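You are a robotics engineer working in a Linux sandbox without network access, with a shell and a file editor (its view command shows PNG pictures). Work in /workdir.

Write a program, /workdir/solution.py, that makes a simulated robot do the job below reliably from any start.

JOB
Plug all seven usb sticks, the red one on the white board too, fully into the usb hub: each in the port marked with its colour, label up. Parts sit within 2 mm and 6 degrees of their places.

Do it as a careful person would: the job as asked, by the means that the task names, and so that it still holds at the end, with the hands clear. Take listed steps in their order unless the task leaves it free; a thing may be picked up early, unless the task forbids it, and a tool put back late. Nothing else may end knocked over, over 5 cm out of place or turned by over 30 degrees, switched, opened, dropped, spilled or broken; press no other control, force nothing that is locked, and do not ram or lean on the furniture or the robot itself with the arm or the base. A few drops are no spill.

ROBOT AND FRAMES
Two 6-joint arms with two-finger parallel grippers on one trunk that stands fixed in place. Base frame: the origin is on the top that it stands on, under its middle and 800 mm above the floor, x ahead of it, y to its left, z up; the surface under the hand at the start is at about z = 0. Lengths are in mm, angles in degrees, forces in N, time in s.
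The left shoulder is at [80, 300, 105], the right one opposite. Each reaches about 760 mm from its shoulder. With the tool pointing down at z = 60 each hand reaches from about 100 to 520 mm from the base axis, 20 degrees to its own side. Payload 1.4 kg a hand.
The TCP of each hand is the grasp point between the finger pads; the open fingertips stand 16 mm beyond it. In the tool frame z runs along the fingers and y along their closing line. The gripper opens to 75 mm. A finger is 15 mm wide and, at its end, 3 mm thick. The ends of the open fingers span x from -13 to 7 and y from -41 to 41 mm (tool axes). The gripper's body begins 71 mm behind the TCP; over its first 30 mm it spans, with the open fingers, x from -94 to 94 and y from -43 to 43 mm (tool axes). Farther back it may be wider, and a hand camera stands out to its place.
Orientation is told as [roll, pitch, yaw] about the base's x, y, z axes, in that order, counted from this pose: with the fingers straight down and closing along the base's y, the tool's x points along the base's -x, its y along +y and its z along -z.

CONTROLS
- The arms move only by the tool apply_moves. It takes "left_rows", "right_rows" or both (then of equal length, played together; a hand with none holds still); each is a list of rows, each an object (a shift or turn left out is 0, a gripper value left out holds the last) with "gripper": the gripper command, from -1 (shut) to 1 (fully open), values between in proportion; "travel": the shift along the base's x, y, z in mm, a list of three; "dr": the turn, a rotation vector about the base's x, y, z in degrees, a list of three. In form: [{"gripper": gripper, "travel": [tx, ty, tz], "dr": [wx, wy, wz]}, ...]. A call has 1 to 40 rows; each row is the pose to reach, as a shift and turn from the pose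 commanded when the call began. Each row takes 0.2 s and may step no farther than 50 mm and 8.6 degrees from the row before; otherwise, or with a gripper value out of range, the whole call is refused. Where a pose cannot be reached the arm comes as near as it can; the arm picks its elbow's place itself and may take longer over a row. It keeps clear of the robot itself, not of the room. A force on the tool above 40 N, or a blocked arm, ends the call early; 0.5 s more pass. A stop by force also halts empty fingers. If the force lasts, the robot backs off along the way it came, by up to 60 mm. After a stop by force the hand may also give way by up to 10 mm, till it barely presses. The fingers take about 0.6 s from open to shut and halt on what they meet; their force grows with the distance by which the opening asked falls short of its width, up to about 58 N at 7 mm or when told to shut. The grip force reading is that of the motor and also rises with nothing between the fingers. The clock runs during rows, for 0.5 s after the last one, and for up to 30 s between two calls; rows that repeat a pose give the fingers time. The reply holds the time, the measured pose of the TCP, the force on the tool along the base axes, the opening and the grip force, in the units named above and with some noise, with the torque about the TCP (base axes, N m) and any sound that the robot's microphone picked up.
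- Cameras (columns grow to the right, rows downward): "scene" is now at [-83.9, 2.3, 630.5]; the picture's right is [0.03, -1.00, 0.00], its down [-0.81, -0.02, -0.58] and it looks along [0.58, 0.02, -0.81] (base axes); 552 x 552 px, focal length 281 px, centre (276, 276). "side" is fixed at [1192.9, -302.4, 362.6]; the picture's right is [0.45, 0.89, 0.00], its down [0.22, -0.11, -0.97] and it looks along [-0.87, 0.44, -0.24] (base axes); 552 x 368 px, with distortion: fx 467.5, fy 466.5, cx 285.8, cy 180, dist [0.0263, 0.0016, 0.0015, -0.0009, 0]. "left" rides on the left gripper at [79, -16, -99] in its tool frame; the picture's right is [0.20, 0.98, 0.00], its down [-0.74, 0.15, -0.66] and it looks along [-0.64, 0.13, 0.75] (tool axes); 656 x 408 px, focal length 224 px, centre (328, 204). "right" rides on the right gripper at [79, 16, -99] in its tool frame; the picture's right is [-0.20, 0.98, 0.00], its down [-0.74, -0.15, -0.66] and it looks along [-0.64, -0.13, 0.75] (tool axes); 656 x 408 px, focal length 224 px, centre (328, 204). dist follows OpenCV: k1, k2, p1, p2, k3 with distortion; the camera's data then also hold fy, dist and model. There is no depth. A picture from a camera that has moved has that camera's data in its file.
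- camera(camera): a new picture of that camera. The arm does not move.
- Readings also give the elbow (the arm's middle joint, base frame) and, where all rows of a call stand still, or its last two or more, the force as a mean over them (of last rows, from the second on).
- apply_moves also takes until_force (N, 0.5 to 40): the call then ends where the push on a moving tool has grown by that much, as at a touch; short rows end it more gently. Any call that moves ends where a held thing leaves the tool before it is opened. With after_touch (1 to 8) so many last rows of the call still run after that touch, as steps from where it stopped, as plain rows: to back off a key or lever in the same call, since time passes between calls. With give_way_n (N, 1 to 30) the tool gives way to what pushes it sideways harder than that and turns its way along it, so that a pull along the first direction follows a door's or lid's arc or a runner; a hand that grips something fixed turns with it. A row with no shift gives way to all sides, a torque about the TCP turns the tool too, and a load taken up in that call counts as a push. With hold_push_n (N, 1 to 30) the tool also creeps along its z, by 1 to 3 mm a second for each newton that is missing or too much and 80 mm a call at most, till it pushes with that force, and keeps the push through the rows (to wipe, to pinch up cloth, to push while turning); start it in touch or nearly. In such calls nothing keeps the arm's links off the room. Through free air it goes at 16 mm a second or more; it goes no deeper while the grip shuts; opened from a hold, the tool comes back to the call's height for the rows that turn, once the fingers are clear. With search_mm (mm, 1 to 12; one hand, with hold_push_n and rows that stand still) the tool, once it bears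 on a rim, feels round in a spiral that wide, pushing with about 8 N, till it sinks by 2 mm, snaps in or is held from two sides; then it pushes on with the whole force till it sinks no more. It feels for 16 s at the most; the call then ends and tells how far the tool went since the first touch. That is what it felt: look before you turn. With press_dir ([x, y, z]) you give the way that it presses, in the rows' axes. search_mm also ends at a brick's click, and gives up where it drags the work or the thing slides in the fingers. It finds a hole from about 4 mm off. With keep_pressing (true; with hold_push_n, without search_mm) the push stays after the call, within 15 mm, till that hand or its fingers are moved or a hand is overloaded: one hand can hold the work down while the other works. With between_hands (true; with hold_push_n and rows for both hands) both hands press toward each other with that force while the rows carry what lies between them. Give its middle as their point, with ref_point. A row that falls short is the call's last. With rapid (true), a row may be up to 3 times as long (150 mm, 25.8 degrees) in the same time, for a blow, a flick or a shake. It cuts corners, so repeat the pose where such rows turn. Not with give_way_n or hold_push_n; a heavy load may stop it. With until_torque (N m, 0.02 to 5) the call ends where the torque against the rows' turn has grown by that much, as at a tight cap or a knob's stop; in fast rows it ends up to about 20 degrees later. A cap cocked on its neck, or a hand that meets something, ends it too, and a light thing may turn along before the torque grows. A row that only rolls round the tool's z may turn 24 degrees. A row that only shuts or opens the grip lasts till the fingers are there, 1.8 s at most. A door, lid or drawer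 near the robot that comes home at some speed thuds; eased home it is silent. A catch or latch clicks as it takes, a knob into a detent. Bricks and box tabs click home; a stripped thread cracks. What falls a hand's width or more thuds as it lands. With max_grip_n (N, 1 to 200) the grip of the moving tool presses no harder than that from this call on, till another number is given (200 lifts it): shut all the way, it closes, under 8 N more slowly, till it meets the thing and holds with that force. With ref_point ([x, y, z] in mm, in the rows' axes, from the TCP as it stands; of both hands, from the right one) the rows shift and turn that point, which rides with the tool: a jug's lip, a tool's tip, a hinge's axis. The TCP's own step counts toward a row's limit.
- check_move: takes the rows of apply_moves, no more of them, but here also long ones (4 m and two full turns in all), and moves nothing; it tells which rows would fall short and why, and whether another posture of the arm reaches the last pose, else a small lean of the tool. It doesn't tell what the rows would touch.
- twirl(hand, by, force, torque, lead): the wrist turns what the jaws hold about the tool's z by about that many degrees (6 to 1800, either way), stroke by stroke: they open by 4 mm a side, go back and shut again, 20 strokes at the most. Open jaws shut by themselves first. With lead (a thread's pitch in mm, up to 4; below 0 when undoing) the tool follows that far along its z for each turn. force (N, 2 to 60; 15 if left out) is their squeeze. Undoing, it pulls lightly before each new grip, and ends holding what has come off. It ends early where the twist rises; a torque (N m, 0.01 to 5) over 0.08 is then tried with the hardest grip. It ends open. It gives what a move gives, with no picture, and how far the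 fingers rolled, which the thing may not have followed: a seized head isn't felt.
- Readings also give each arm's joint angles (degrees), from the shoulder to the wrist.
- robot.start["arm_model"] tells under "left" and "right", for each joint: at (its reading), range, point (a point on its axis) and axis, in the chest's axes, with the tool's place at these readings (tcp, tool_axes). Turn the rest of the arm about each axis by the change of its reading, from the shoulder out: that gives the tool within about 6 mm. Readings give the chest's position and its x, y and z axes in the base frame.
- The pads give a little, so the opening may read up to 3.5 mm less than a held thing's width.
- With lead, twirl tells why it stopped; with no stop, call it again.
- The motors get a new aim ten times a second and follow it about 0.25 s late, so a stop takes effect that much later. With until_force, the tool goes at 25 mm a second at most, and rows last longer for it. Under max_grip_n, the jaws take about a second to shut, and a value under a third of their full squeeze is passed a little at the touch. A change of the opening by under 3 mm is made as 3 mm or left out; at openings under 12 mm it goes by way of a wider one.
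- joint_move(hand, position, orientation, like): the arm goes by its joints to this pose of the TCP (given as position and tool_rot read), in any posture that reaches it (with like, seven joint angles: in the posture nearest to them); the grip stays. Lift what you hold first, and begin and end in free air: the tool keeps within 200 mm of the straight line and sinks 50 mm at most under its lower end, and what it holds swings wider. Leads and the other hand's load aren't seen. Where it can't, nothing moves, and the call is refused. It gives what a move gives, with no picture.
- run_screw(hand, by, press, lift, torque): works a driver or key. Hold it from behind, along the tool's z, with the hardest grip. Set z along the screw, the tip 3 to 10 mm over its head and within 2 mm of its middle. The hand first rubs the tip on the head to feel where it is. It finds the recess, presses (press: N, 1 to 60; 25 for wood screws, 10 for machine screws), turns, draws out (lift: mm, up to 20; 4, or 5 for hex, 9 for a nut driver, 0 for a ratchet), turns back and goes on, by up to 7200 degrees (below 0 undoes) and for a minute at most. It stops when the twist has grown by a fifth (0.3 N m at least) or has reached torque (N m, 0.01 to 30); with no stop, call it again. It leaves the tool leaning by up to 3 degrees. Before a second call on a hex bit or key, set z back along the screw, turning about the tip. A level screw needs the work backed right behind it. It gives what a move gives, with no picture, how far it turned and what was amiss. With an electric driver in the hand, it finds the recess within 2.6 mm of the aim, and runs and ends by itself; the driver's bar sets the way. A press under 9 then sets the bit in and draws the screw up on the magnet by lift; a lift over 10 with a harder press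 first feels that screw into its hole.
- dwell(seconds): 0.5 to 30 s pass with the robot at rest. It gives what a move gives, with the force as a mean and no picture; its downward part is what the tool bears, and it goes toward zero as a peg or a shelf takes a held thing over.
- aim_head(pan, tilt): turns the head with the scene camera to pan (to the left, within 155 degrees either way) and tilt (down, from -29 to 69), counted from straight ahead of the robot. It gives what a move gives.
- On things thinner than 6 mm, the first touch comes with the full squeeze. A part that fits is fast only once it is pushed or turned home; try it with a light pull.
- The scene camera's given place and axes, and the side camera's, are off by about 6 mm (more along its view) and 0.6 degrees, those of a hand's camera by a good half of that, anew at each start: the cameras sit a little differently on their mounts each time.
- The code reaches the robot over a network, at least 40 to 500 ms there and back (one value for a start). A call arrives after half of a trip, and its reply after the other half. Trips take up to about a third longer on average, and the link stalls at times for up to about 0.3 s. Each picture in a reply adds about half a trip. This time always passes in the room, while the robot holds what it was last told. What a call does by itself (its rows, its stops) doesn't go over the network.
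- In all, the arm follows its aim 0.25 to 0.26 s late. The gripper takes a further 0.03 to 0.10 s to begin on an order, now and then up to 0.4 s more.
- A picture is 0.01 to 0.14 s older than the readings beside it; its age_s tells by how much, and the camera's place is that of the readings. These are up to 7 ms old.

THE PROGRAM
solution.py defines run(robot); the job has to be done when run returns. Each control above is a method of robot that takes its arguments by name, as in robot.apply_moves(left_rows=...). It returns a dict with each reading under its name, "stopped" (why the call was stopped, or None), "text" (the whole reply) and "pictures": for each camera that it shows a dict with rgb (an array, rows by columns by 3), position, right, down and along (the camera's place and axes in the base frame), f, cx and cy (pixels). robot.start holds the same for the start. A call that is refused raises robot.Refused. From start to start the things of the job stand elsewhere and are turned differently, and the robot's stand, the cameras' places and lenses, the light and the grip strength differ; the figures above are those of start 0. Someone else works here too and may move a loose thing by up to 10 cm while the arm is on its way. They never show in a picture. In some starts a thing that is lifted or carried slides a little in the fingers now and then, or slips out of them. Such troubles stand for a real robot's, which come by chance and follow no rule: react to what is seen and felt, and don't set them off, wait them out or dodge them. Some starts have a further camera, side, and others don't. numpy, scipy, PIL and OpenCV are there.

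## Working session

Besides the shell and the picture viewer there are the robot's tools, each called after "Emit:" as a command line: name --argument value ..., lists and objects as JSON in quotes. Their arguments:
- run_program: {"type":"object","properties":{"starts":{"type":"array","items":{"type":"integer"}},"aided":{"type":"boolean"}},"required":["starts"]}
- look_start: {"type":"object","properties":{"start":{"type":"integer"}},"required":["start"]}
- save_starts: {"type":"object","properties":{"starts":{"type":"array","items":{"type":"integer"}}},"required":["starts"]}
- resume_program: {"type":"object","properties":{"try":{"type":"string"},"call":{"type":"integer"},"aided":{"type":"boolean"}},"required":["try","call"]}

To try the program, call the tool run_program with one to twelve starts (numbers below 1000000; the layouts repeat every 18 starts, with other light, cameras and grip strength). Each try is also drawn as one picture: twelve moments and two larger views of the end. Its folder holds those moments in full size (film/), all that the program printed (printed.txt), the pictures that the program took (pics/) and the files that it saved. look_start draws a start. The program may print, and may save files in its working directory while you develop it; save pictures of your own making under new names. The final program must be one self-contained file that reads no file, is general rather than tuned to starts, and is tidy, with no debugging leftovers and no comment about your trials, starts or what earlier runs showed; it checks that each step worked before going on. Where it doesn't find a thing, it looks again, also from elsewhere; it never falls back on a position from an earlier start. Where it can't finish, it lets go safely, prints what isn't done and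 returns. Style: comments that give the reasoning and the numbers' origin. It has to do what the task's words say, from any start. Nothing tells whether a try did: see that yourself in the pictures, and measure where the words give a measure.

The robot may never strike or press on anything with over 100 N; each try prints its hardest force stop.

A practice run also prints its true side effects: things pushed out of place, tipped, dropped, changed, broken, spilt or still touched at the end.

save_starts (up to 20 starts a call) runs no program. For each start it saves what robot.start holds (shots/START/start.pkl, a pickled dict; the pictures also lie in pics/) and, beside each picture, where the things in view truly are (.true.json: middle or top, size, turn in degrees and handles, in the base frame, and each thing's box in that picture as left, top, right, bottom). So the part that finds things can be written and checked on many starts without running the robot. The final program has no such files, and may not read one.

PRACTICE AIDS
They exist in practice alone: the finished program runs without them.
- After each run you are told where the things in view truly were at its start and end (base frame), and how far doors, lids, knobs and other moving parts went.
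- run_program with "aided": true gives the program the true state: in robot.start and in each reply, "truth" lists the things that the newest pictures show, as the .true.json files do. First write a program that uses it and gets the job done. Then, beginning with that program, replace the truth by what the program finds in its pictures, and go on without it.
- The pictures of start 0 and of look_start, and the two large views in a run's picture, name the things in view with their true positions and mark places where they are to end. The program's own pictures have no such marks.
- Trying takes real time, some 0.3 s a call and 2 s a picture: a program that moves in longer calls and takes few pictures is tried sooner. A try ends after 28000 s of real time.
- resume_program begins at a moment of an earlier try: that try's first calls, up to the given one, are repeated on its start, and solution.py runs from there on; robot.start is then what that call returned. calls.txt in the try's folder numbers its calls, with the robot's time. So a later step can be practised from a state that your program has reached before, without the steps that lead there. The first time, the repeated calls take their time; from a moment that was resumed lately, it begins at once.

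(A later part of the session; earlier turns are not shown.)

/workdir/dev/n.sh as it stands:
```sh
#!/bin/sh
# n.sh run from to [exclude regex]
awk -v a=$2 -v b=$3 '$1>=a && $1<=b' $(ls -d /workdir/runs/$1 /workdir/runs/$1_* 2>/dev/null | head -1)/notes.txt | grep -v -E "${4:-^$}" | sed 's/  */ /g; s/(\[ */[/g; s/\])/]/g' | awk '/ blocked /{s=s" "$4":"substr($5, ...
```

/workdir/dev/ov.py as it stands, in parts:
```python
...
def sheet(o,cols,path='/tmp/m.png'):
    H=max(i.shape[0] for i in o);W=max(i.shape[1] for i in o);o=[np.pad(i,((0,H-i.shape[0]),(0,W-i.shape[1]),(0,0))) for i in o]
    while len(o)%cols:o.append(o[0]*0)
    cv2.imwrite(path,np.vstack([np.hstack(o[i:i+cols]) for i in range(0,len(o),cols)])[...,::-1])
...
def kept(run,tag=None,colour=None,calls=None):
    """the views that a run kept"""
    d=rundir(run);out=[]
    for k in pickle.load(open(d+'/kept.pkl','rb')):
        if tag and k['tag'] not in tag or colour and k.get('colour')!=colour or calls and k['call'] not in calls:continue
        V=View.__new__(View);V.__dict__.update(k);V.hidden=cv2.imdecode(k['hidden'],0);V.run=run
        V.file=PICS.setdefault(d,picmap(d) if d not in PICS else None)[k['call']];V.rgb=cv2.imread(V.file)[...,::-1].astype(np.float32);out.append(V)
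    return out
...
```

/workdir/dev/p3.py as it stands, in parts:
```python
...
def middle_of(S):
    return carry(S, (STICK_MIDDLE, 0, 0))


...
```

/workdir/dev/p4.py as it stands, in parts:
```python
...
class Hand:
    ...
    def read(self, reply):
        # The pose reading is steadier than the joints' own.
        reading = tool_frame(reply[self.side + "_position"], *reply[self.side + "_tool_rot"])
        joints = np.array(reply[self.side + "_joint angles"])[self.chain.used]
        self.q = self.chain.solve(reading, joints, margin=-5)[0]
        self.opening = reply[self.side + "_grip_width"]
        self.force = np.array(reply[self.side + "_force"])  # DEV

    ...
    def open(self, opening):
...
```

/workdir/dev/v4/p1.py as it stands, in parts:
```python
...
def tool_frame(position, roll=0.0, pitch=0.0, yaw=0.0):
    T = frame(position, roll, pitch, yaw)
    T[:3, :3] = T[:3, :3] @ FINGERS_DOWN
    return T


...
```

```bash
cd /workdir; dev/n.sh 029_start182 95 135; echo; dev/n.sh 029_start175 95 420 "spot|inspect|ground|hub " | head -90
```

```text
 98 371 inspect red 0.78 ((0.34), [0.2, 0.1, 0.2, 0.5, -0.7, 0.5])
 99 375 ground 5 -0.5 z 10.0 [-6.1 -1.1 -0.4]
 104 384 grasp [-0.8 0.2 -0.2 -0.3 -0.5 0.1] 55.9 [-0.4 -0.1 -0.2]
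 111 402 load red 0.61 None ((0.39), [0.8, -0.1, 0.6, 0. , -0.7, 0.1])
 111 402 hub (1.0, [-0.5, 0.2, -0. ], [-0.2, -0.1, -0.1])
 112 406 set [-0.2 0.8 0.7 0.3 0.2 0.3] [0.4 0.6 0.1]
 114 409 plan [('left', (0, 6, -33.5, -1), 'red')]
 116 419 inspect red 0.83 ((0.47), [-0.6, 1.4, -1.2, 0.1, 0.5, -0.7])
 116 419 red left (0, 6, -33.5, -1) to red
 118 422 inspect red 0.77 ((0.54), [-0.4, -0.5, -0.3, 0.3, 0.5, 0.1])
 124 433 grasp [-0.3 0. -0. -0.1 -0. -0.1] 19.7 [-0.1 -0.8 -0.5]
 127 446 !! red left (0, 6, -33.5, -1) red stopped in row 5 (left hand): the held thing left the tool; the commanded pose is now the measured one
 BLOCKED  red:l(0,3,-36, red:l(0,0,-38.5, ((11.0),:((-0.0))left(180, ((11.0),:((-0.0))left(180, red:l(0,-21,24, red:l(0,-14,24, ((11.0),:((-0.0))left(0, ((11.0),:((-0.0))left(0, ((11.0),:((-
 129 449 plan [('left', (90, 18, 0), [-151.0, -60.0], ('left', (0, -8, 0), [-126.0, 45.0], ('left', (0, 6, -36, -1), 'red')]
 132 477 spot red 0.81 [107. 257. 4.] 156 ((-0.0), (0.42), 'red', 0.81)
 BLOCKED  ((7.0),:((10.0))left(180, ((7.0),:((10.0))left(180,
 132 477 !! lost red there is no way to take it to its port

 100 392 grasp [ 0.9 0.1 -1.3 0.3 -0. 0.1] 18.5 [ 1.3 -0.4 0.5]
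 106 411 load red 0.71 None ((0.49), [-0.1, 0.4, 0.1, 0. , -0.4, 0.2])
 107 415 set [ 0. 0.3 1.6 0. -0.1 -0. ] [-0.2 -0.2 1.3]
 109 418 plan [('left', (0, -21, 24, 8), 'red')]
 111 426 red left (0, -21, 24, 8) to red
 118 440 grasp [ 1.3 -0.2 1.2 -0. 0. 0.1] 19.8 [-0.3 0.5 1.9]
 122 452 load red 0.54 None ((0.53), [-0.3, 0.6, 0.4, 0. , -1.9, -0.5])
 126 463 !! red left (0, -21, 24, 8) red the hand does not get to its place
 129 476 set [-0.5 0.4 -4.8 0.4 0.6 0.2] [-1.2 0.7 3.7]
 131 480 plan [('left', (0, -14, 24, 8), 'red')]
 133 488 red left (0, -14, 24, 8) to red
 139 500 grasp [ 0.2 0.4 0.2 0. 0.3 -0.2] 19.8 [-0.3 0.3 0.4]
 143 511 load red 0.65 ((0.81), False) ((0.54), [-0.7, 0.6, -0.6, 0. , -0.5, 0.1])
 147 523 !! red left (0, -14, 24, 8) red the hand does not get to its place
 150 535 set [-0.4 0.9 -5.2 0.7 0.6 0.2] [-1.4 0.7 3.7]
 152 539 plan [('left', (0, -21, 24, 8), 'red')]
 154 546 plan [('left', (0, -21, 24, 8), 'red')]
 154 546 red left (0, -21, 24, 8) to red
 160 560 grasp [ 1. 0.2 -0.2 -0.1 0. 0.1] 19.8 [0.1 0.4 0.4]
 164 571 load red 0.56 None ((0.5), [0.1, 0. , 0.8, 0. , -1.8, -1.2])
 168 582 !! red left (0, -21, 24, 8) red the hand does not get to its place
 171 595 set [-1.1 -0.8 -3.8 0.3 0.6 0.2] [ 0.4 -0.3 3.1]
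 173 599 plan [('left', (0, -14, 24, 8), 'red')]
 175 606 !! lost red it is not where it seemed to be
 203 711 leads red [(0.07, 332.0, -162.0, 54), (0.06, 285.0, 255.0, -54), (0.03, 256.0, 398.0, 81)]
 BLOCKED  red:r(0,0,16) red:l(0,6,-16) red:r(0,6,16) red:l(0,0,-24) red:l(0,0,-31, red:r(0,0,24) red:l(0,6,-24) red:l(0,0,-33.5, red:l(0,3,-31,
 203 711 plan [('right', (0, -8, 0), [-84.0, -30.0], ('left', (0, -8, 0), [-27.0, -55.0], ('left', (0, -14, 24, 8), 'red')]
 206 756 !! lost red it is not where it seemed to be
 206 756 plan [('left', (0, -8, 0), [-27.0, -55.0], ('left', (0, -14, 24, 8), 'red')]
 210 774 !! lost red it is not where it seemed to be
 210 774 plan [('left', (0, -8, 0), [-27.0, -55.0], ('left', (0, -14, 24, 8), 'red')]
 213 788 !! lost red it is not where it seemed to be
 241 891 leads red [(0.11, 330.0, -170.0, 51), (0.04, 156.0, 93.0, 99), (0.02, 694.0, 94.0, 165)]
 241 891 plan [('right', (0, -8, 0), [-84.0, -30.0], ('left', (0, -8, 0), [-27.0, -55.0], ('left', (0, -14, 24, 8), 'red')]
 244 930 !! lost red it is not where it seemed to be
 244 930 !! lost red there is no way to take it to its port
 272 1034 leads red [(0.08, 329.0, -169.0, 54), (0.06, 139.0, 75.0, 9), (0.01, 267.0, 286.0, -69)]
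 272 1034 plan [('right', (0, -8, 0), [-84.0, -30.0], ('left', (0, -8, 0), [-27.0, -55.0], ('left', (0, -14, 24, 8), 'red')]
 275 1072 !! lost red it is not where it seemed to be
 275 1072 plan [('right', (180, -8, 0), [-57.0, -55.0], ('left', (0, -14, 24, 8), 'red')]
 279 1086 !! lost red it is not where it seemed to be
 281 1102 plan [('left', (0, -8, 0), 'white')]
 284 1109 white left (0, -8, 0) to white
 293 1130 grasp [ 3.1 0.2 -0.7 -0.2 0.6 0.1] 18.7 [ 0. -0.6 1.3]
 297 1140 load white 0.71 None ((0.54), [0.3, 0. , -0. , -0. , 1.1, 0.5])
 301 1149 load white 0.7 None ((0.7), [-0.1, 0.2, -0.2, -0. , 0.7, 0.4])
 301 1149 touch white [ 1.5 -5.5 -1.2] [-0. -5.7 -0.3 0.1 1.5 -0.2] grip [ 2. 0. 0.9 -0. 1.9 0.9] [-3. 0.2 -0.5]
 303 1159 load white 0.66 None ((0.68), [-0. , 0.2, -0. , -0. , -0.1, 0.6])
 303 1159 swept white [ 4.1 -0.1 -0.4] [ 3.8 0.4 -0.4] [-1.7 -1.3 -1.7]
 304 1167 pushed white 18.0 [11.2 0.1 -0.3] [0.2 1.8 1.3]
 307 1171 depth white 0.75 9 ((0.53), [11.6, -0.1, -0.5, 0.8, 2.6, -0.1])
 307 1171 white in 11.6 left
 308 1181 plan [('right', (0, -8, 0), 'green')]
 310 1186 green right (0, -8, 0) to green
 318 1205 grasp [-0. -0.2 -0.4 0.1 -0.3 -0. ] 18.5 [ 0.3 -0.2 2.3]
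 322 1215 load green 0.69 None ((0.48), [0.2, -0.2, 0.2, -0. , 0.3, -0.1])
 326 1224 load green 0.74 None ((0.37), [0.1, 0.1, 0.1, 0. , -0.2, -0. ])
 326 1224 touch green [1.6 7.2 0.6] [-0. 7.5 1.7 0.3 -0.1 0.5] grip [-1.5 0.2 1.1 0. 1.1 0. ] [-2.3 -1.2 -0.1]
 328 1234 load green 0.7 None ((0.33), [-0. , -0. , 0. , 0. , 0.1, -0. ])
 328 1234 swept green [ 4.2 0.1 -0.1] [3.9 0.1 0.3] [-2.3 2.2 2. ]
 329 1242 pushed green 18.0 [10.2 1. 0.7] [ 0.1 0.7 -1.2]
 332 1245 depth green 0.82 9 ((0.4), [12.8, -0.3, -0.6, -0.9, 1. , -0.4])
 332 1245 green in 12.8 right
 332 1245 plan [('right', (0, -8, 0), 'orange')]
 334 1256 orange right (0, -8, 0) to orange
 342 1274 grasp [-0.3 -0.9 -0.2 0.2 -0.2 0. ] 18.5 [-0.1 0.6 0.1]
 346 1286 load orange 0.64 None ((0.54), [0.1, -0.2, 0.1, 0. , 0.2, -0. ])
 350 1294 load orange 0.68 None ((0.45), [0.1, 0. , 0.2, 0. , -0.2, -0.1])
 350 1294 touch orange [1.7 7.2 2.2] [-0. 7.5 3.3 0.3 0.4 0.3] grip [-1.8 0.2 1.3 0. 0.9 -0. ] [-1.5 5.5 1.5]
 352 1304 load orange 0.66 None ((0.41), [-0. , 0.1, -0. , 0. , 0.1, 0. ])
 352 1304 swept orange [0.9 0. 0.9] [0.6 0.5 1.3] [-3.6 1.7 0. ]
 353 1308 drawn back [-6.6 -0.6 1.5]
 356 1314 load orange 0.67 None ((0.43), [-0. , -0. , -0. , 0. , 0. , -0.1])
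 356 1314 touch orange [0. 4.8 1.8] [-0. 4.8 1.8 -0.1 0.3 0.1] grip [-1.8 0.2 1.3 0. 1. -0.1] [-3. -2.4 -1.4]
 359 1328 load orange 0.67 None ((0.42), [-0. , 0.1, -0. , 0. , 0.1, 0.1])
 359 1328 swept orange [0.9 0.2 1.4] [0.5 0.3 1.4] [-4. -1.4 -0.8]
 360 1332 drawn back [-4.6 1.2 2.1]
 365 1343 load orange 0.67 None ((0.43), [0. , 0. , 0. , 0. , -0. , 0.1])
 365 1343 touch orange [0. 5.8 1.6] [-0. 5.8 1.6 0.3 0.5 0.3] grip [-1.8 0.2 1.3 0. 0.9 -0.1] [-3.1 0.2 2.3]
 368 1360 load orange 0.67 None ((0.42), [-0. , -0. , -0. , 0. , 0.1, -0. ])
 368 1360 swept orange [1.4 0.3 1.1] [0.6 0.5 1.2] [-3.7 -0.2 1.6]
 369 1365 drawn back [-3.5 1.6 1.8]
 374 1375 load orange 0.69 None ((0.43), [0. , 0. , 0. , 0. , -0.1, 0.1])
 374 1375 touch orange [-0. 5.3 1.7] [ 0. 5.3 1.7 -0.1 0.1 0.3] grip [-1.8 0.2 1.3 0. 0.8 0. ] [-1.1 3.2 2.8]
 378 1397 load orange 0.68 None ((0.42), [-0., 0., -0., 0., 0., -0.])
 378 1397 swept orange [1.1 0.4 0.7] [0.6 0.7 1.3] [-3.8 -1.1 1.2]
 379 1401 drawn back [-6.4 1.2 1.3]
 379 1401 !! orange right (0, -8, 0) orange the plug does not find the port
 383 1416 set [ 1.1 0.4 -1.7 -0.3 -0.1 0.1] [-0.9 -0.5 2.9]
 385 1420 plan [('right', (0, -18, 0), 'orange')]
```

```bash
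cd /workdir; cat /tmp/t34.py; python3 /tmp/t34.py 029_start175 left 118 132 | cut -c1-330; cat /tmp/t33.py; cat dev/lib.py dev/ov.py | head -80
```

```text
import pickle,sys,numpy as np
np.set_printoptions(suppress=True,linewidth=190)
run,side,a,b=sys.argv[1],sys.argv[2],int(sys.argv[3]),int(sys.argv[4])
L=pickle.load(open(f'/workdir/runs/{run}/log.pkl','rb'))
for n,k,o in L[1:]:
    if a<=o['call']<=b:
        if n=='apply_moves':
            r=k.get(side+'_rows')
            if r:print(o['call'],len(r),'g',r[0].get('gripper'),k.get('max_grip_n'),'to',np.round(r[-1]['travel'],1),'| pos',o[side+'_position'],o[side+'_tool_rot'],'F',o[side+'_force'],'w',o[side+'_grip_width'],o[side+'_grasp_force'],(o['stopped'] or '')[:30],'REACH' if 'out of reach' in o['text'] else '')
        elif n=='check_move' and len(sys.argv)>5 and 'short' in o['text']:print('  chk',o['text'][:int(sys.argv[5])])
118 1 g -1.0 200 to [0. 0. 0.] | pos [161.5, 97.8, 63.9] [27.2, -20.1, -66.3] F [-0.3, 0.5, 1.9] w 19.8 53.8  
119 3 g None None to [-0.5  0.7 13.9] | pos [161.9, 98.7, 76.5] [27.2, -19.8, -66.2] F [-0.6, 1.5, -2.0] w 19.8 53.2  
120 35 g None None to [-40.3 116.9  15.7] | pos [121.3, 215.8, 94.5] [25.3, -20.2, -10.8] F [-1.5, -0.7, -0.1] w 19.8 53.1  
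121 2 g None None to [ -0.8  -1.5 -19.9] | pos [120.4, 213.1, 75.6] [25.9, -20.5, -10.8] F [-0.4, -0.6, -0.6] w 19.8 53.1  
123 4 g None None to [ -1.   -4.3 -39.3] | pos [119.7, 213.4, 59.1] [27.4, -18.1, -13.4] F [0.0, -4.0, 23.4] w 19.8 53.2  
124 6 g None None to [ 2.9 -2.   0. ] | pos [120.3, 213.6, 58.3] [28.0, -16.6, -13.3] F [-0.7, -5.0, 22.4] w 19.8 53.1  
125 6 g None None to [ 0.4  1.5 -3.3] | pos [120.3, 214.6, 56.8] [28.8, -16.9, -13.3] F [-0.7, -7.6, 26.2] w 19.8 53.7  
126 6 g None None to [0.5 0.3 0. ] | pos [120.7, 215.2, 55.9] [28.9, -16.8, -12.8] F [-2.5, -6.5, 24.9] w 19.8 54.1  
127 36 g None None to [  38.4 -112.2   65. ] | pos [162.1, 97.0, 96.2] [27.0, -18.1, -65.7] F [0.3, -0.3, -0.8] w 19.8 53.4  
128 2 g None None to [ -0.3   0.5 -20.2] | pos [161.4, 98.1, 78.4] [26.9, -18.3, -65.6] F [-1.0, -3.2, 0.5] w 19.8 52.9  
129 8 g None None to [  0.   -0.1 -13.5] | pos [162.3, 97.0, 68.9] [27.4, -18.8, -66.1] F [-1.2, 0.7, 3.7] w 19.8 53.4  
130 1 g -0.28 None to [0. 0. 0.] | pos [162.3, 97.6, 66.5] [27.4, -18.8, -66.2] F [-0.6, 0.1, 0.2] w 26.8 0.0  
131 5 g None None to [-11.9   1.6  20.7] | pos [149.9, 98.8, 82.1] [27.1, -18.3, -66.1] F [0.1, 0.0, -0.3] w 26.8 0.1  
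132 27 g -0.19999999999999996 None to [-19.8  -2.2  43.4] | pos [129.1, 97.2, 127.4] [26.2, -14.1, -63.5] F [-0.3, 1.1, 0.7] w 29.9 0.0  
exec(open('/workdir/dev/lib.py').read())
import sys
run=sys.argv[1];calls=list(map(int,sys.argv[2:]))
o=[]
for V in kept(run,calls=calls):
    T=V.fit[0] if getattr(V,'fit',None) else inv(V.pose)@V.S
    o.append(overlay(V,T,V.colour,half=(70,55),sc=2 if len(calls)>6 else 3))
    t=near_truth(V,V.pose@T)
    print(V.call,V.tag,middle_of(V.pose@T).round(1),rpy(V.pose@T).round(),t and (t['centre'],t['yaw'],t.get('tilt')))
sheet(o,4 if len(calls)>6 else 3)
import os;os.environ.setdefault('OPENBLAS_NUM_THREADS','1')
import pickle,sys,json,glob,time
for _p in sorted(glob.glob('/workdir/dev/p[0-9].py')):exec(compile(open(_p).read(),_p,'exec'))
np.set_printoptions(suppress=True,linewidth=190)
def rpy(T):return Rotation.from_matrix(T[:3,:3]).as_euler('xyz',degrees=True)
def show(T):return np.r_[T[:3,3],rpy(T)].round(1)
def note(*a,quiet=False):
    if "blocked" not in a[0]:print(*a)
def keep(*a,**k):pass
exec(open('/workdir/dev/ov.py').read())
def crop(im,uv,half=(80,70),sc=3):
    u,v=np.round(uv).astype(int);i=cv2.copyMakeBorder(np.clip(im,0,255).astype(np.uint8),200,200,200,200,0)
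    return cv2.resize(i[v+200-half[1]:v+200+half[1],u+200-half[0]:u+200+half[0]],None,fx=sc,fy=sc,interpolation=cv2.INTER_CUBIC)
def sheet(o,cols,path='/tmp/m.png'):
    H=max(i.shape[0] for i in o);W=max(i.shape[1] for i in o);o=[np.pad(i,((0,H-i.shape[0]),(0,W-i.shape[1]),(0,0))) for i in o]
    while len(o)%cols:o.append(o[0]*0)
    cv2.imwrite(path,np.vstack([np.hstack(o[i:i+cols]) for i in range(0,len(o),cols)])[...,::-1])
class Replay:
    """stands in for the robot when going through a log"""
    def __init__(s,L):s.start=L[0][2];s.pic=None
    def camera(s,camera):return s.pic
def views(run,tags=None):
    if '_' not in run:run+='_*'
    """yields (tag,hand,view) for every hand picture, with the calibration redone"""
    L=pickle.load(open(glob.glob(f'/workdir/runs/{run}/log.pkl')[0],'rb'));rb=Replay(L);hands=[Hand(rb,s) for s in('left','right')]
    p=rb.start['pictures']['scene'];hub=HubSurvey(hands,*find_hub(View(p,camera_pose(p))));out=[];n0={}
    for n,k,o in L[1:]:
        if 'left_position' in o:
            for h in hands:h.read(o)
        if n.startswith('camera') and k['camera']!='scene':
            h=hands[k['camera']=='right'];rb.pic=o;V=h.look();V.tool=h.pose;V.opening=h.opening;V.cam=h.camera_in_tool();V.q=h.q;V.side=h.side
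            if n.endswith(':cal'):hub.sight(h,V,20 if h.side in n0 else 35);n0[h.side]=1
            else:out.append((n[7:],V))
    return out,hub,hands
def loadD():
    D=pickle.load(open('/tmp/D.pkl','rb'))
    def mk(d):
        V=View.__new__(View);V.__dict__.update(d);V.rgb=V.rgb.astype(np.float32);return V
    for s in D:D[s]['views']=[mk(d) for d in D[s]['views']];D[s]['scene']=mk(D[s]['scene'])
    return D
def tpose(t):return frame(t['centre'],yaw=t['yaw']+180)@frame((-STICK_MIDDLE,0,0))
def rundir(run):
    return glob.glob('/workdir/runs/'+(run if '_' in run else run+'_*'))[0]
def kept(run,tag=None,colour=None,calls=None):
    """the views that a run kept"""
    d=rundir(run);out=[]
    for k in pickle.load(open(d+'/kept.pkl','rb')):
        if tag and k['tag'] not in tag or colour and k.get('colour')!=colour or calls and k['call'] not in calls:continue
        V=View.__new__(View);V.__dict__.update(k);V.hidden=cv2.imdecode(k['hidden'],0);V.run=run
        V.file=PICS.setdefault(d,picmap(d) if d not in PICS else None)[k['call']];V.rgb=cv2.imread(V.file)[...,::-1].astype(np.float32);out.append(V)
    return out
PICS={}
def picmap(d):
    L=pickle.load(open(d+'/log.pkl','rb'));calls=[o['call'] for n,k,o in L if n=='camera']
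    files=sorted((f for f in glob.glob(d+'/pics/*.png') if not os.path.basename(f).startswith('000_')),key=lambda f:int(os.path.basename(f).split('_')[0]))
    return dict(zip(calls,files))
def overlay(V,T,colour,half=(60,60),sc=3,gamma=.7,draw=True):
    uv=V.project(T,(-15,0,0));im=crop(255*(np.clip(V.rgb,0,255)/255)**gamma,uv,half,sc).copy();o=np.round(uv)-half
    if draw:
        for (x0,x1,hw,z) in((-BODY_LENGTH,0,BODY_HALF_WIDTH,4),(0,PLUG_LENGTH,PLUG_HALF_WIDTH,1.9),(LABEL_X-13.3,LABEL_X+13.3,6.8,4)):
            for p in(V.project(T,[(x0,hw,z),(x1,hw,z),(x1,-hw,z),(x0,-hw,z)])-o+.5)*sc-.5:cv2.circle(im,tuple(np.round(p).astype(int).tolist()),1,(255,0,255),-1)
    cv2.putText(im,str(getattr(V,'call','')),(3,14),0,.5,(255,255,0));return im
def near_truth(V,S):
    t=[x for x in V.truth or [] if x['name']=='usb stick'];return min(t,key=lambda x:np.linalg.norm(x['centre']-middle_of(S))) if t else None
def calviews(run):
    """the calibration views of a run, per hand, as (hand, [views])"""
    d=rundir(run);L=pickle.load(open(d+'/log.pkl','rb'));rb=Replay(L);hands=[Hand(rb,s) for s in('left','right')];pm=picmap(d);out={h:[] for h in hands};scenes=[]
    for n,k,o in L[1:]:
        if 'left_position' in o:
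            for h in hands:h.read(o)
        if n=='camera':
            o['pictures'][k['camera']]['rgb']=cv2.imread(pm[o['call']])[...,::-1]
            if k['camera']=='scene':
                p=o['pictures']['scene'];scenes.append(View(p,camera_pose(p)))
                if out[hands[1]]:break
            else:
                h=hands[k['camera']=='right'];rb.pic=o;V=h.look();V.q=h.q;V.reply=o;V.opening=h.opening;out[h].append(V)
    return out,scenes[0],rb
```

```bash
cd /workdir; dev/n.sh 029_start175 0 32 | head -30; dev/n.sh 029_start175 105 176 | grep -E "hub|load"; python3 - <<'E'
exec(open('/workdir/dev/lib.py').read())
o=[]
for V in kept('029_start175',calls=[122,175]):
    im=np.clip(V.rgb,0,255).astype(np.uint8)[::-1,::-1]
    o.append(cv2.resize(im,None,fx=1.3,fy=1.3))
    print(V.call,[(t['centre'],t['yaw'],t.get('tilt')) for t in V.truth if t['name']=='usb stick'], middle_of(V.S).round(1))
sheet(o,2)
E
```

```text
 3 8 hub left [3.5, 3.5]
 5 19 hub left [3.45]
 7 30 hub left [2.64]
 9 39 hub left [3.37]
 11 48 hub left [3.28]
 14 57 hub left [3.26]
 16 65 hub left [3.5]
 16 65 cal left 7 [ 0.7 0.8 -1.1 -0.5 -1.9 0.1 -0.8 -2.4 4.3 -0.3 0.2 0.4 0. 0.2 0.6] [156. 73.3 -1.7] 21
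 19 81 hub right [2.51, 2.51]
 21 92 hub right [2.59]
 23 102 hub right [1.38]
 25 111 hub right [3.06]
 27 119 hub right [1.58]
 30 128 hub right [1.64]
 30 128 cal skipped right -70.0 there is no way for the arm
 30 128 cal right 6 [-1.4 -0.1 0.9 1.1 -0.5 -0.9 -1.7 -0.3 6. -0.5 0.1 0.1 0.1 0. 0.8] [158.8 76.7 -0.9] 47
 106 411 load red 0.71 None ((0.49), [-0.1, 0.4, 0.1, 0. , -0.4, 0.2])
 106 411 hub (1.5, [0.5, 0.1, -0.2], [-0.3, 0.1, 0.1])
 122 452 load red 0.54 None ((0.53), [-0.3, 0.6, 0.4, 0. , -1.9, -0.5])
 122 452 hub (1.5, [-0.4, -0.5, 0.4], [-0. , 0.1, -0.4])
 143 511 load red 0.65 ((0.81), False) ((0.54), [-0.7, 0.6, -0.6, 0. , -0.5, 0.1])
 143 511 hub (1.5, [-0.5, -0.6, 0.4], [-0.1, 0.3, -0.4])
 164 571 load red 0.56 None ((0.5), [0.1, 0. , 0.8, 0. , -1.8, -1.2])
 164 571 hub (1.6, [-0.1, -0.8, -0.2], [-0.1, 0.1, -0.4])
122 [([123.0, 217.0, 64.0], -179.0, 1), ([338.0, 163.0, 4.0], -177.0, 0), ([380.0, -285.0, 4.0], 152.0, 0), ([336.0, -161.0, 4.0], -124.0, 0), ([143.0, 34.0, 23.0], -180.0, 1), ([309.0, -80.0, 4.0], 68.0, 0), ([71.0, -163.0, 4.0], 158.0, 0)] [125.3 213.9  64. ]
175 [([148.0, 86.0, 10.0], 103.0, 90), ([338.0, 163.0, 4.0], -177.0, 0), ([380.0, -285.0, 4.0], 152.0, 0), ([336.0, -161.0, 4.0], -124.0, 0), ([143.0, 34.0, 23.0], -180.0, 1), ([309.0, -80.0, 4.0], 68.0, 0), ([71.0, -163.0, 4.0], 158.0, 0)] [165.6  93.9  50.2]
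175 [([148.0, 86.0, 10.0], 103.0, 90), ([338.0, 163.0, 4.0], -177.0, 0), ([380.0, -285.0, 4.0], 152.0, 0), ([336.0, -161.0, 4.0], -124.0, 0), ([143.0, 34.0, 23.0], -180.0, 1), ([309.0, -80.0, 4.0], 68.0, 0), ([71.0, -163.0, 4.0], 158.0, 0)] [165.6  93.9  50.2]
```

View /tmp/m.png

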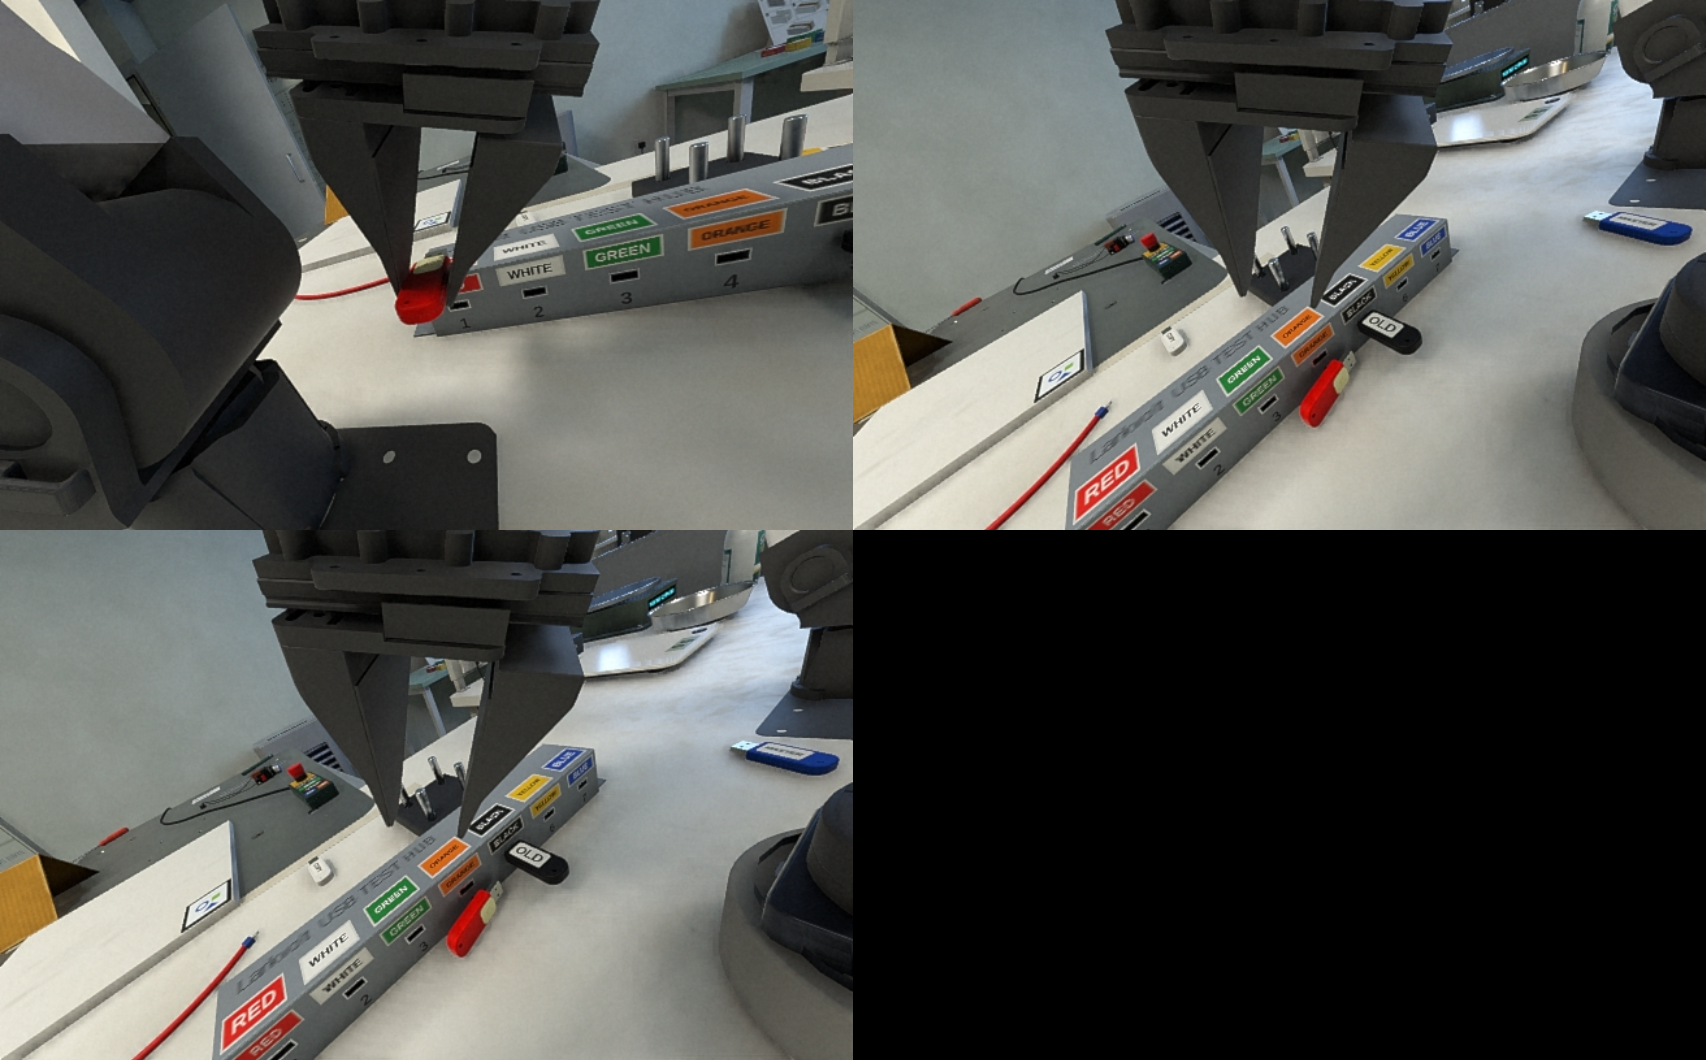

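```bash
cd /workdir; python3 - <<'E'
exec(open('/workdir/dev/lib.py').read())
L=pickle.load(open('runs/029_start175/log.pkl','rb'))
for n,k,o in L[1:]:
    if n=='apply_moves' and o['call'] in (121,123,124,125,126,144,145,146,147,165,166,167,168):
        F=np.array(o['left_force']);M=np.array(o['left_moment'])*1000;p=np.array(o['left_position'])
        r=np.cross(F,M)/F.dot(F)
        T=tool_frame(p,*o['left_tool_rot'])
        print(o['call'],p,o['left_tool_rot'],F,M,'pt',(p+r).round(),'tool',(T[:3,:3].T@r).round(),(T[:3,:3].T@F/np.linalg.norm(F)).round(2),o['left_joint angles'])
        if o['call']in(123,):print(o['text'][:900])
E
python3 /tmp/t34.py 029_start173 left 0 400 | awk '{print}' | grep -n "" | head -0; dev/n.sh 029_start173 0 600 | grep -A12 "to red" | head -40
```

```text
121 [120.4 213.1  75.6] [25.9, -20.5, -10.8] [-0.4 -0.6 -0.6] [-40.  30.  30.] pt [120. 254.  35.] tool [22. 21. 50.] [ 0.5  -0.85  0.14] [77.1, -18.4, 0.0, 134.5, 81.8, 117.7, 75.6]
123 [119.7 213.4  59.1] [27.4, -18.1, -13.4] [ 0.  -4.  23.4] [  0. 440. 100.] pt [101. 213.  59.] tool [18. -1. -7.] [-0.34  0.28 -0.9 ] [76.6, -15.9, 0.0, 137.1, 77.5, 117.0, 72.2]
t: 455.2
left_position: [119.7, 213.4, 59.1]
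left_tool_rot: [27.4, -18.1, -13.4]
left_force: [0.0, -4.0, 23.4]
left_moment: [0.0, 0.44, 0.1]
left_grip_width: 19.8
left_grasp_force: 53.2
left_joint angles: [76.6, -15.9, 0.0, 137.1, 77.5, 117.0, 72.2]
left_elbow: [48.1, 351.1, 358.9]
right_position: [383.1, -409.4, 135.5]
right_tool_rot: [-0.6, -7.8, -19.7]
right_force: [-0.2, -0.3, -0.1]
right_moment: [-0.02, 0.02, 0.03]
right_grip_width: 20.0
right_grasp_force: 0.1
right_joint angles: [-18.5, 17.8, 0.0, 80.7, 73.7, 90.8, 1.2]
right_elbow: [156.0, -332.0, 356.1]
left joints allow a turn about the tool's z of: [50.0, 0.0]
chest position: [0.3, 0.0, 105.0]
chest axes: [[1.0, 0.0, 0.0], [0.0, 1.0, 0.0], [0.0, 0.0, 1.0]]
head pan, tilt: [1.7, 57.6]
124 [120.3 213.6  58.3] [28.0, -16.6, -13.3] [-0.7 -5.  22.4] [-30. 440. 110.] pt [101. 212.  57.] tool [18. -3. -7.] [-0.3   0.24 -0.92] [75.3, -14.8, 0.0, 136.7, 77.3, 116.3, 70.7]
125 [120.3 214.6  56.8] [28.8, -16.9, -13.3] [-0.7 -7.6 26.2] [130. 530. 100.] pt [101. 219.  58.] tool [19.  3. -6.] [-0.32  0.19 -0.93] [75.7, -14.0, 0.0, 137.0, 77.3, 116.7, 71.7]
126 [120.7 215.2  55.9] [28.9, -16.8, -12.8] [-2.5 -6.5 24.9] [200. 450. 100.] pt [103. 223.  56.] tool [18.  6. -3.] [-0.24  0.22 -0.95] [75.3, -13.9, 0.0, 137.1, 77.2, 116.6, 71.7]
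144 [119.5 215.6  60.7] [27.5, -12.8, -9.9] [-0.7 -6.1 25. ] [110. 430.  20.] pt [103. 220.  61.] tool [16.  3. -3.] [-0.23  0.22 -0.95] [70.8, -14.0, 0.0, 135.6, 78.0, 113.3, 68.1]
145 [120.1 215.8  59.4] [27.9, -11.7, -10.6] [ 0.1 -6.5 23.4] [ 40. 370. 110.] pt [104. 217.  60.] tool [15.  1. -4.] [-0.25  0.2  -0.95] [70.2, -13.2, 0.0, 135.5, 77.6, 113.0, 66.5]
146 [120.1 217.7  57.1] [28.2, -11.2, -9.8] [ 1.  -6.4 24.7] [ 70. 390.  90.] pt [104. 220.  58.] tool [15.  2. -4.] [-0.27  0.23 -0.94] [69.4, -12.8, 0.0, 136.0, 77.2, 112.8, 66.6]
147 [120.2 218.2  56.7] [28.5, -11.4, -9.7] [ 0.9 -5.1 23.6] [ 80. 390. 110.] pt [103. 221.  58.] tool [16.  2. -4.] [-0.26  0.27 -0.93] [69.5, -12.7, 0.0, 136.1, 77.3, 112.9, 66.9]
165 [119.7 214.4  60.6] [28.2, -18.4, -12.7] [-1.3 -5.5 25.2] [-30. 420. 140.] pt [103. 214.  60.] tool [16. -2. -6.] [-0.31  0.25 -0.92] [76.7, -15.3, 0.0, 136.7, 78.4, 117.2, 73.5]
166 [120.4 214.7  59.6] [28.4, -17.0, -12.8] [ 0.8 -6.2 24.1] [ 30. 450.  70.] pt [102. 216.  60.] tool [17.  0. -7.] [-0.37  0.22 -0.9 ] [75.5, -14.7, 0.0, 136.6, 78.0, 116.5, 71.7]
167 [120.4 215.9  57.5] [29.2, -17.0, -12.6] [-1.8 -6.8 24.6] [ 30. 480. 100.] pt [101. 217.  56.] tool [18. -0. -5.] [-0.27  0.21 -0.94] [75.5, -13.9, 0.0, 136.8, 77.9, 116.7, 72.3]
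168 [120.5 216.3  57. ] [29.1, -17.0, -12.3] [-0.3 -6.1 24.2] [ 60. 440. 140.] pt [102. 219.  57.] tool [18.  1. -6.] [-0.32  0.23 -0.92] [75.3, -14.0, 0.0, 137.0, 77.8, 116.7, 72.4]
 110 368 red left (0, -14, 31) to red
 112 371 inspect red 0.81 ((0.49), [-0. , -0.2, -0. , 0.4, 0.3, -1. ])
 116 378 grasp [ 0.6 -0.1 -0.5 0.1 0.1 0.3] 19.8 [ 0.6 0.4 -1. ]
 120 388 load red 0.67 None ((0.44), [-0.1, -0.1, -0.3, -0. , 0.7, -0.6])
 120 388 hub (1.5, [-0.2, -1.9, 0.7], [-0.2, 0. , -0.3])
 120 388 dropped rows [1 2 3] of 4
 124 396 load red 0.71 None ((0.33), [-0. , 0.2, -0.2, 0. , 0.8, 0.6])
 124 396 hub None
 124 396 touch red [ 1.4 -7.4 0.2] [-0.1 -8.1 0.9 -0.4 5.2 6.7] grip [-1.1 -0.4 -0.1 0. 2. 0.4] [-3.6 -0.6 -0.4]
 126 404 load red 0.71 None ((0.34), [-0. , 0.2, -0.1, 0. , 0.2, 0.7])
 126 404 hub None
 126 404 swept red [ 4. -1.7 -0.1] [ 3.9 -1.4 -0.2] [-2.7 0.9 -0.4]
 127 411 pushed red 18.0 [11.6 -1. 0.5] [-0.3 0.1 1.3]
```

```bash
cd /workdir; python3 /tmp/t34.py 029_start182 left 119 129 | cut -c1-200; cat /tmp/t41.py; for s in 181 176 194 200; do dev/n.sh 029_start$s 0 900 | grep -A14 " to red" | grep -E "to red|grasp|touch|swept|pushed|red in|dropped|again|!!" | cut -c1-150; done
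```

```text
119 9 g None None to [  7.5 -11.7 -20.3] | pos [203.5, 34.8, 55.5] [-32.4, 5.6, 43.1] F [1.4, 0.0, -0.7] w 29.8 0.1  
120 1 g -1.0 5 to [0. 0. 0.] | pos [203.6, 34.8, 56.0] [-32.6, 5.6, 43.1] F [0.9, 0.0, -0.5] w 20.7 4.6  
121 1 g -1.0 13 to [0. 0. 0.] | pos [203.9, 35.0, 56.2] [-32.6, 5.6, 43.2] F [0.3, -0.2, 0.0] w 20.2 13.4  
122 1 g -1.0 20 to [0. 0. 0.] | pos [203.1, 34.7, 56.1] [-32.6, 5.6, 43.1] F [1.0, 0.4, 0.7] w 20.2 15.9  
123 1 g -1.0 27 to [0. 0. 0.] | pos [203.3, 34.7, 56.2] [-32.6, 5.6, 43.2] F [-0.9, 1.3, -0.1] w 19.9 25.5  
124 1 g -1.0 36 to [0. 0. 0.] | pos [203.4, 34.8, 56.2] [-32.5, 5.6, 43.2] F [-0.1, -0.8, -0.5] w 19.7 31.5  
125 3 g None None to [ 0.2  0.2 15.8] | pos [203.0, 34.8, 69.9] [-32.2, 5.6, 43.2] F [-0.1, 0.0, -3.0] w 19.7 31.6  
126 40 g None None to [ 51.7 387.1  27.3] | pos [254.1, 425.0, 99.4] [-11.7, 2.6, -8.2] F [1.5, 0.9, 0.9] w 19.5 30.1  
127 10 g None None to [-100.4 -100.1   -3.4] | pos [156.4, 323.3, 95.9] [-31.0, 11.1, -6.5] F [3.0, 0.7, -0.3] w 2.9 0.1 stopped in row 5 (left hand):  
128 1 g -0.28 None to [0. 0. 0.] | pos [156.4, 323.5, 95.9] [-30.9, 11.1, -6.5] F [0.7, 0.0, 0.4] w 27.0 0.0  
129 4 g None None to [ 6.4 10.8 13.9] | pos [162.3, 333.2, 108.6] [-23.6, 6.4, -2.9] F [0.3, 0.4, -0.3] w 27.0 0.0  
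import pickle,sys,numpy as np,glob
np.set_printoptions(suppress=True,linewidth=190)
tot=0
for d in sorted(glob.glob('runs/02[2467]_*')+glob.glob('runs/019_*')+glob.glob('runs/018_*')):
    L=pickle.load(open(d+'/log.pkl','rb'));w={};n_=0;ev=[]
    for n,k,o in L[1:]:
        if n!='apply_moves':continue
        s='left' if 'left_rows' in k else 'right';r=k[s+'_rows'];W,F=o[s+'_grip_width'],o[s+'_grasp_force']
        if s in w and 'gripper' not in r[0] and w[s][1]>20:
            if len(r)>15 and np.linalg.norm(r[-1]['travel'])>60:n_+=1
            if abs(W-w[s][0])>.55 or 'left the tool' in (o['stopped'] or ''):ev.append((o['call'],s[0],len(r),round(np.linalg.norm(r[-1]['travel'])),w[s],W,(o['stopped'] or '')[8:17]))
        w[s]=(W,F)
    tot+=n_
    print(d[5:],n_,ev)
print(tot)
 83 290 red left (0, 0, -33.5, -1) to red
 93 306 grasp [ 0.2 -0.1 -0.3 -0.1 0.2 0. ] 19.8 [-0.8 -0.5 -0.3]
 102 328 touch red [-0.7 4.3 -2.2] [ 0. 4. -2.8 0.2 6.2 -7. ] grip [ 0.9 -0.7 -1.5 0. 1.9 -1.1] [-3.1 0.9 -1.2]
 104 337 swept red [ 3.8 -1.1 -1.7] [ 3.7 -1.3 -2. ] [-2.6 -0.5 0.1]
 104 337 dropped rows [25 26] of 27
 105 344 pushed red 18.0 [13. 0.8 1. ] [-3.2 -0.1 -0.4]
 83 280 red left (0, 3, -33.5, -1) to red
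 92 295 grasp [-0.1 1. -0.2 -0.3 0. -0.2] 19.8 [ 0.6 -0.2 -0.3]
 101 315 touch red [ 0.5 4.8 -0.9] [-0.1 4.9 -0.5 0.2 7.1 -7.5] grip [-1.2 -0.8 -0.7 0. 2.7 -2.7] [-2.8 -0.3 -0.4]
 103 324 swept red [ 4.6 -1.1 -1.4] [ 4.6 -1.4 -2.1] [-1.8 -0.7 -2.2]
 103 324 dropped rows [24 25 26] of 27
 104 330 pushed red 18.0 [14. 2.4 0.2] [-1.2 4.6 2. ]
 84 294 red left (0, 3, -33.5, -1) to red
 92 307 grasp [-0.5 1.3 1.5 -0.3 0. -0.1] 20.1 [ 0.4 -0.8 0.2]
 101 329 touch red [-0.1 5.2 0.2] [-0. 5.2 0.1 0.2 5.3 -5.8] grip [-0.8 0.4 0.8 -0. 0.7 -0.7] [-2.8 0.8 -1.1]
 103 338 swept red [ 4.1 -0.2 -0.2] [ 4.1 -0.6 -0.5] [-2.9 -1. -4.4]
 103 338 dropped rows [26] of 27
 104 345 pushed red 18.0 [12.5 0.9 0.6] [-1.3 -1.2 -4.1]
 107 434 red left (0, 6, -33.5, -1) to red
 115 451 grasp [-0.4 -1.1 -0.7 0.1 0. -0. ] 19.7 [-0.5 0.2 0.1]
 124 477 touch red [-0.4 5.1 -1.1] [-0. 4.8 -1.6 -0.1 6.2 -6.4] grip [-0.2 -0.8 -1.7 -0. 2.3 -0.6] [-2.3 0. -0.3]
 126 487 swept red [ 4.1 -1.1 -1.7] [ 3.7 -1.1 -2.1] [-2.1 -0.3 -1.2]
 126 487 dropped rows [26] of 27
 127 495 pushed red 18.0 [12.6 1.2 0.9] [0.8 4.4 1.4]
```

```bash
cd /workdir; cat > /tmp/t44.py <<'E'
import pickle,sys,numpy as np,glob,re
for d in sorted(glob.glob('runs/02[4-9]_*')+glob.glob('runs/019_*')+glob.glob('runs/022_*')+glob.glob('runs/03*')):
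    try:N=open(d+'/notes.txt').read().split('\n')
    except: continue
    L=[x for x in pickle.load(open(d+'/log.pkl','rb'))[1:] if x[0]=='apply_moves']
    for l in N:
        m=re.match(r'\s*(\d+)\s+\d+ (\w+) (left|right) \(0, (-?\d+), (-?[\d.]+)[^)]*\) to',l)
        if m and abs(float(m[5]))>20:
            c=int(m[1]);s=m[3];out=[];on=False
            for n,k,o in L:
                if o['call']<=c or s+'_rows' not in k:continue
                r=k[s+'_rows']
                if k.get('max_grip_n',0)>30:on=True
                elif on and 'gripper' in r[0]:break
                if on:out.append('%.1f'%(o[s+'_grip_width'])+('*' if len(r)>20 else '')+('!' if 'left the tool' in (o['stopped'] or '') else ''))
                if o['call']>c+40:break
            print(d[5:].replace('start',''),m[2][:2],m[4],m[5],' '.join(out[:14]))
E
python3 /tmp/t44.py
```

```text
019_1 re 0 -42 18.9 18.9 18.9* 18.9 18.9 18.9 18.9 18.7 18.7* 18.7 18.7
022_109 re 0 -37 19.2 19.2 18.9* 18.9 18.9 18.9 18.9 18.9 18.9* 18.9 18.9 18.5 18.5* 18.5
022_109 wh -14 24 20.0 20.0 20.0* 20.0 20.0 20.0 20.0 20.0* 20.0 20.0
022_110 re 6 -42 18.7 18.7 18.7* 18.7 18.5 18.5 18.5 18.5* 18.2 18.2 18.0
022_110 wh -14 24 19.9 19.9 19.9* 19.9 19.9 19.9 19.9 19.9* 19.9 19.9 19.9
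022_119 re -21 24 19.8 19.8 19.8* 19.8 19.8 19.8 19.8 19.8* 19.8 19.8
022_121 re -21 24 19.8 19.8 19.8* 19.8 19.8 19.8 19.8 19.8* 19.8 19.8
024_128 re 6 -42 7.8
024_128 wh -14 24 19.9 19.9 19.9* 19.9 19.9 19.9 19.9 19.9 19.9*
024_128 re 6 -42 18.8 18.8 18.8* 18.6 18.6 18.6 18.6 18.6 18.1* 17.9 17.9 17.7 7.4* 7.4
024_128 re 6 -46 7.8
024_137 re -21 24 19.9 19.9 19.9* 19.9 19.9 19.9 19.9 19.9* 19.9* 19.9*
024_139 re -21 24 19.8 19.8 19.8* 19.8 19.8 19.8 19.8* 19.8 19.8 19.8
026_140 re 6 -38 19.5 19.5 19.5* 19.5 19.5 19.5 19.5 19.5 19.5* 19.5 0.3*! 0.3
026_140 wh -14 24 20.1 20.1 20.1* 20.1 20.1 20.1 20.1 20.1 20.1* 20.1*
026_146 re 6 -43.5 19.0 19.0 19.0* 0.0!
026_146 wh -14 24 20.0 20.0 20.0* 20.0 20.0 20.0 20.0 20.0* 20.0*
026_157 re -21 24 19.9 19.9 19.9* 19.9 19.9 19.9 19.9 19.9 19.9* 19.9*
027_128 re 6 -33.5 19.9 19.9 19.9* 19.9 19.9 19.9 19.9 19.9 19.8* 19.9*
027_140 re 6 -31 20.1 20.1 20.1* 19.8 19.8 19.8 19.8 19.8 19.8* 19.8*
027_145 re 0 -31 19.7 19.7 19.7* 19.7 19.7 19.7 19.7 19.7 19.7 19.7* 19.7*
027_146 re 6 -33.5 20.0 20.0 20.0* 20.0 20.0 20.0 20.0 19.8 20.0* 20.0* 20.0*
027_158 re 6 -31 20.0 20.0 19.2* 19.2 19.2 19.2 19.2 19.2 19.2* 19.2 19.2 19.2 18.8* 18.8
027_158 re 6 -33.5 20.0 20.0 0.0*!
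027_163 re 0 -31 19.7 19.7 19.7* 19.7 19.7 19.7 19.7 19.7 19.7* 19.7*
027_164 re 6 -33.5 20.0 20.0 20.0* 19.8 19.8 19.8 19.8 19.8 19.8* 19.8*
028_146 wh -14 24 20.0 20.0 0.0*!
029_173 re -14 31 19.8 19.8 19.8* 19.8 19.8 19.8 19.8 19.8* 19.8*
029_175 re -21 24 19.8 19.8 19.8* 19.8 19.8 19.8 19.8 19.8 19.8* 19.8 19.8
029_175 re -14 24 19.8 19.8 19.8* 19.8 19.8 19.8 19.8 19.8 19.8* 19.8 19.8
029_175 re -21 24 19.8 19.8 19.8* 19.8 19.8 19.8 19.8 19.8 19.8* 19.8 19.8
029_176 re 3 -33.5 19.8 19.8 19.8* 19.8 19.8 19.8 19.8 19.8 19.8* 19.8*
029_176 wh -14 24 19.8 19.8 19.8* 19.8 19.8 19.8 19.8 19.8* 19.8*
029_181 re 0 -33.5 19.8 19.8 19.8* 19.8 19.8 19.8 19.8 19.8 19.8* 19.8*
029_181 wh -14 24 19.8 19.8 19.8* 19.8 19.8 19.8 19.8 19.8* 19.8*
029_182 re 6 -33.5 19.7 19.7 19.5* 2.9!
029_182 wh -14 24 19.9 19.9 19.9* 19.9 19.9 19.9 19.9 19.9* 19.9*
029_194 re 3 -33.5 20.1 20.1 20.1* 20.1 20.1 20.1 20.1 20.1 20.1* 20.1*
029_194 wh -14 24 20.1 20.1 20.1* 20.1 20.1 20.1 20.1 20.1 20.1* 20.1 20.1 20.1 20.1* 20.1
029_200 re 6 -33.5 19.7 19.7 19.7* 19.7 19.7 19.7 19.7 19.7 19.7* 19.7*
029_200 wh -14 24 20.0 20.0 20.0* 20.0 20.0 20.0 20.0 20.0* 20.0*
```

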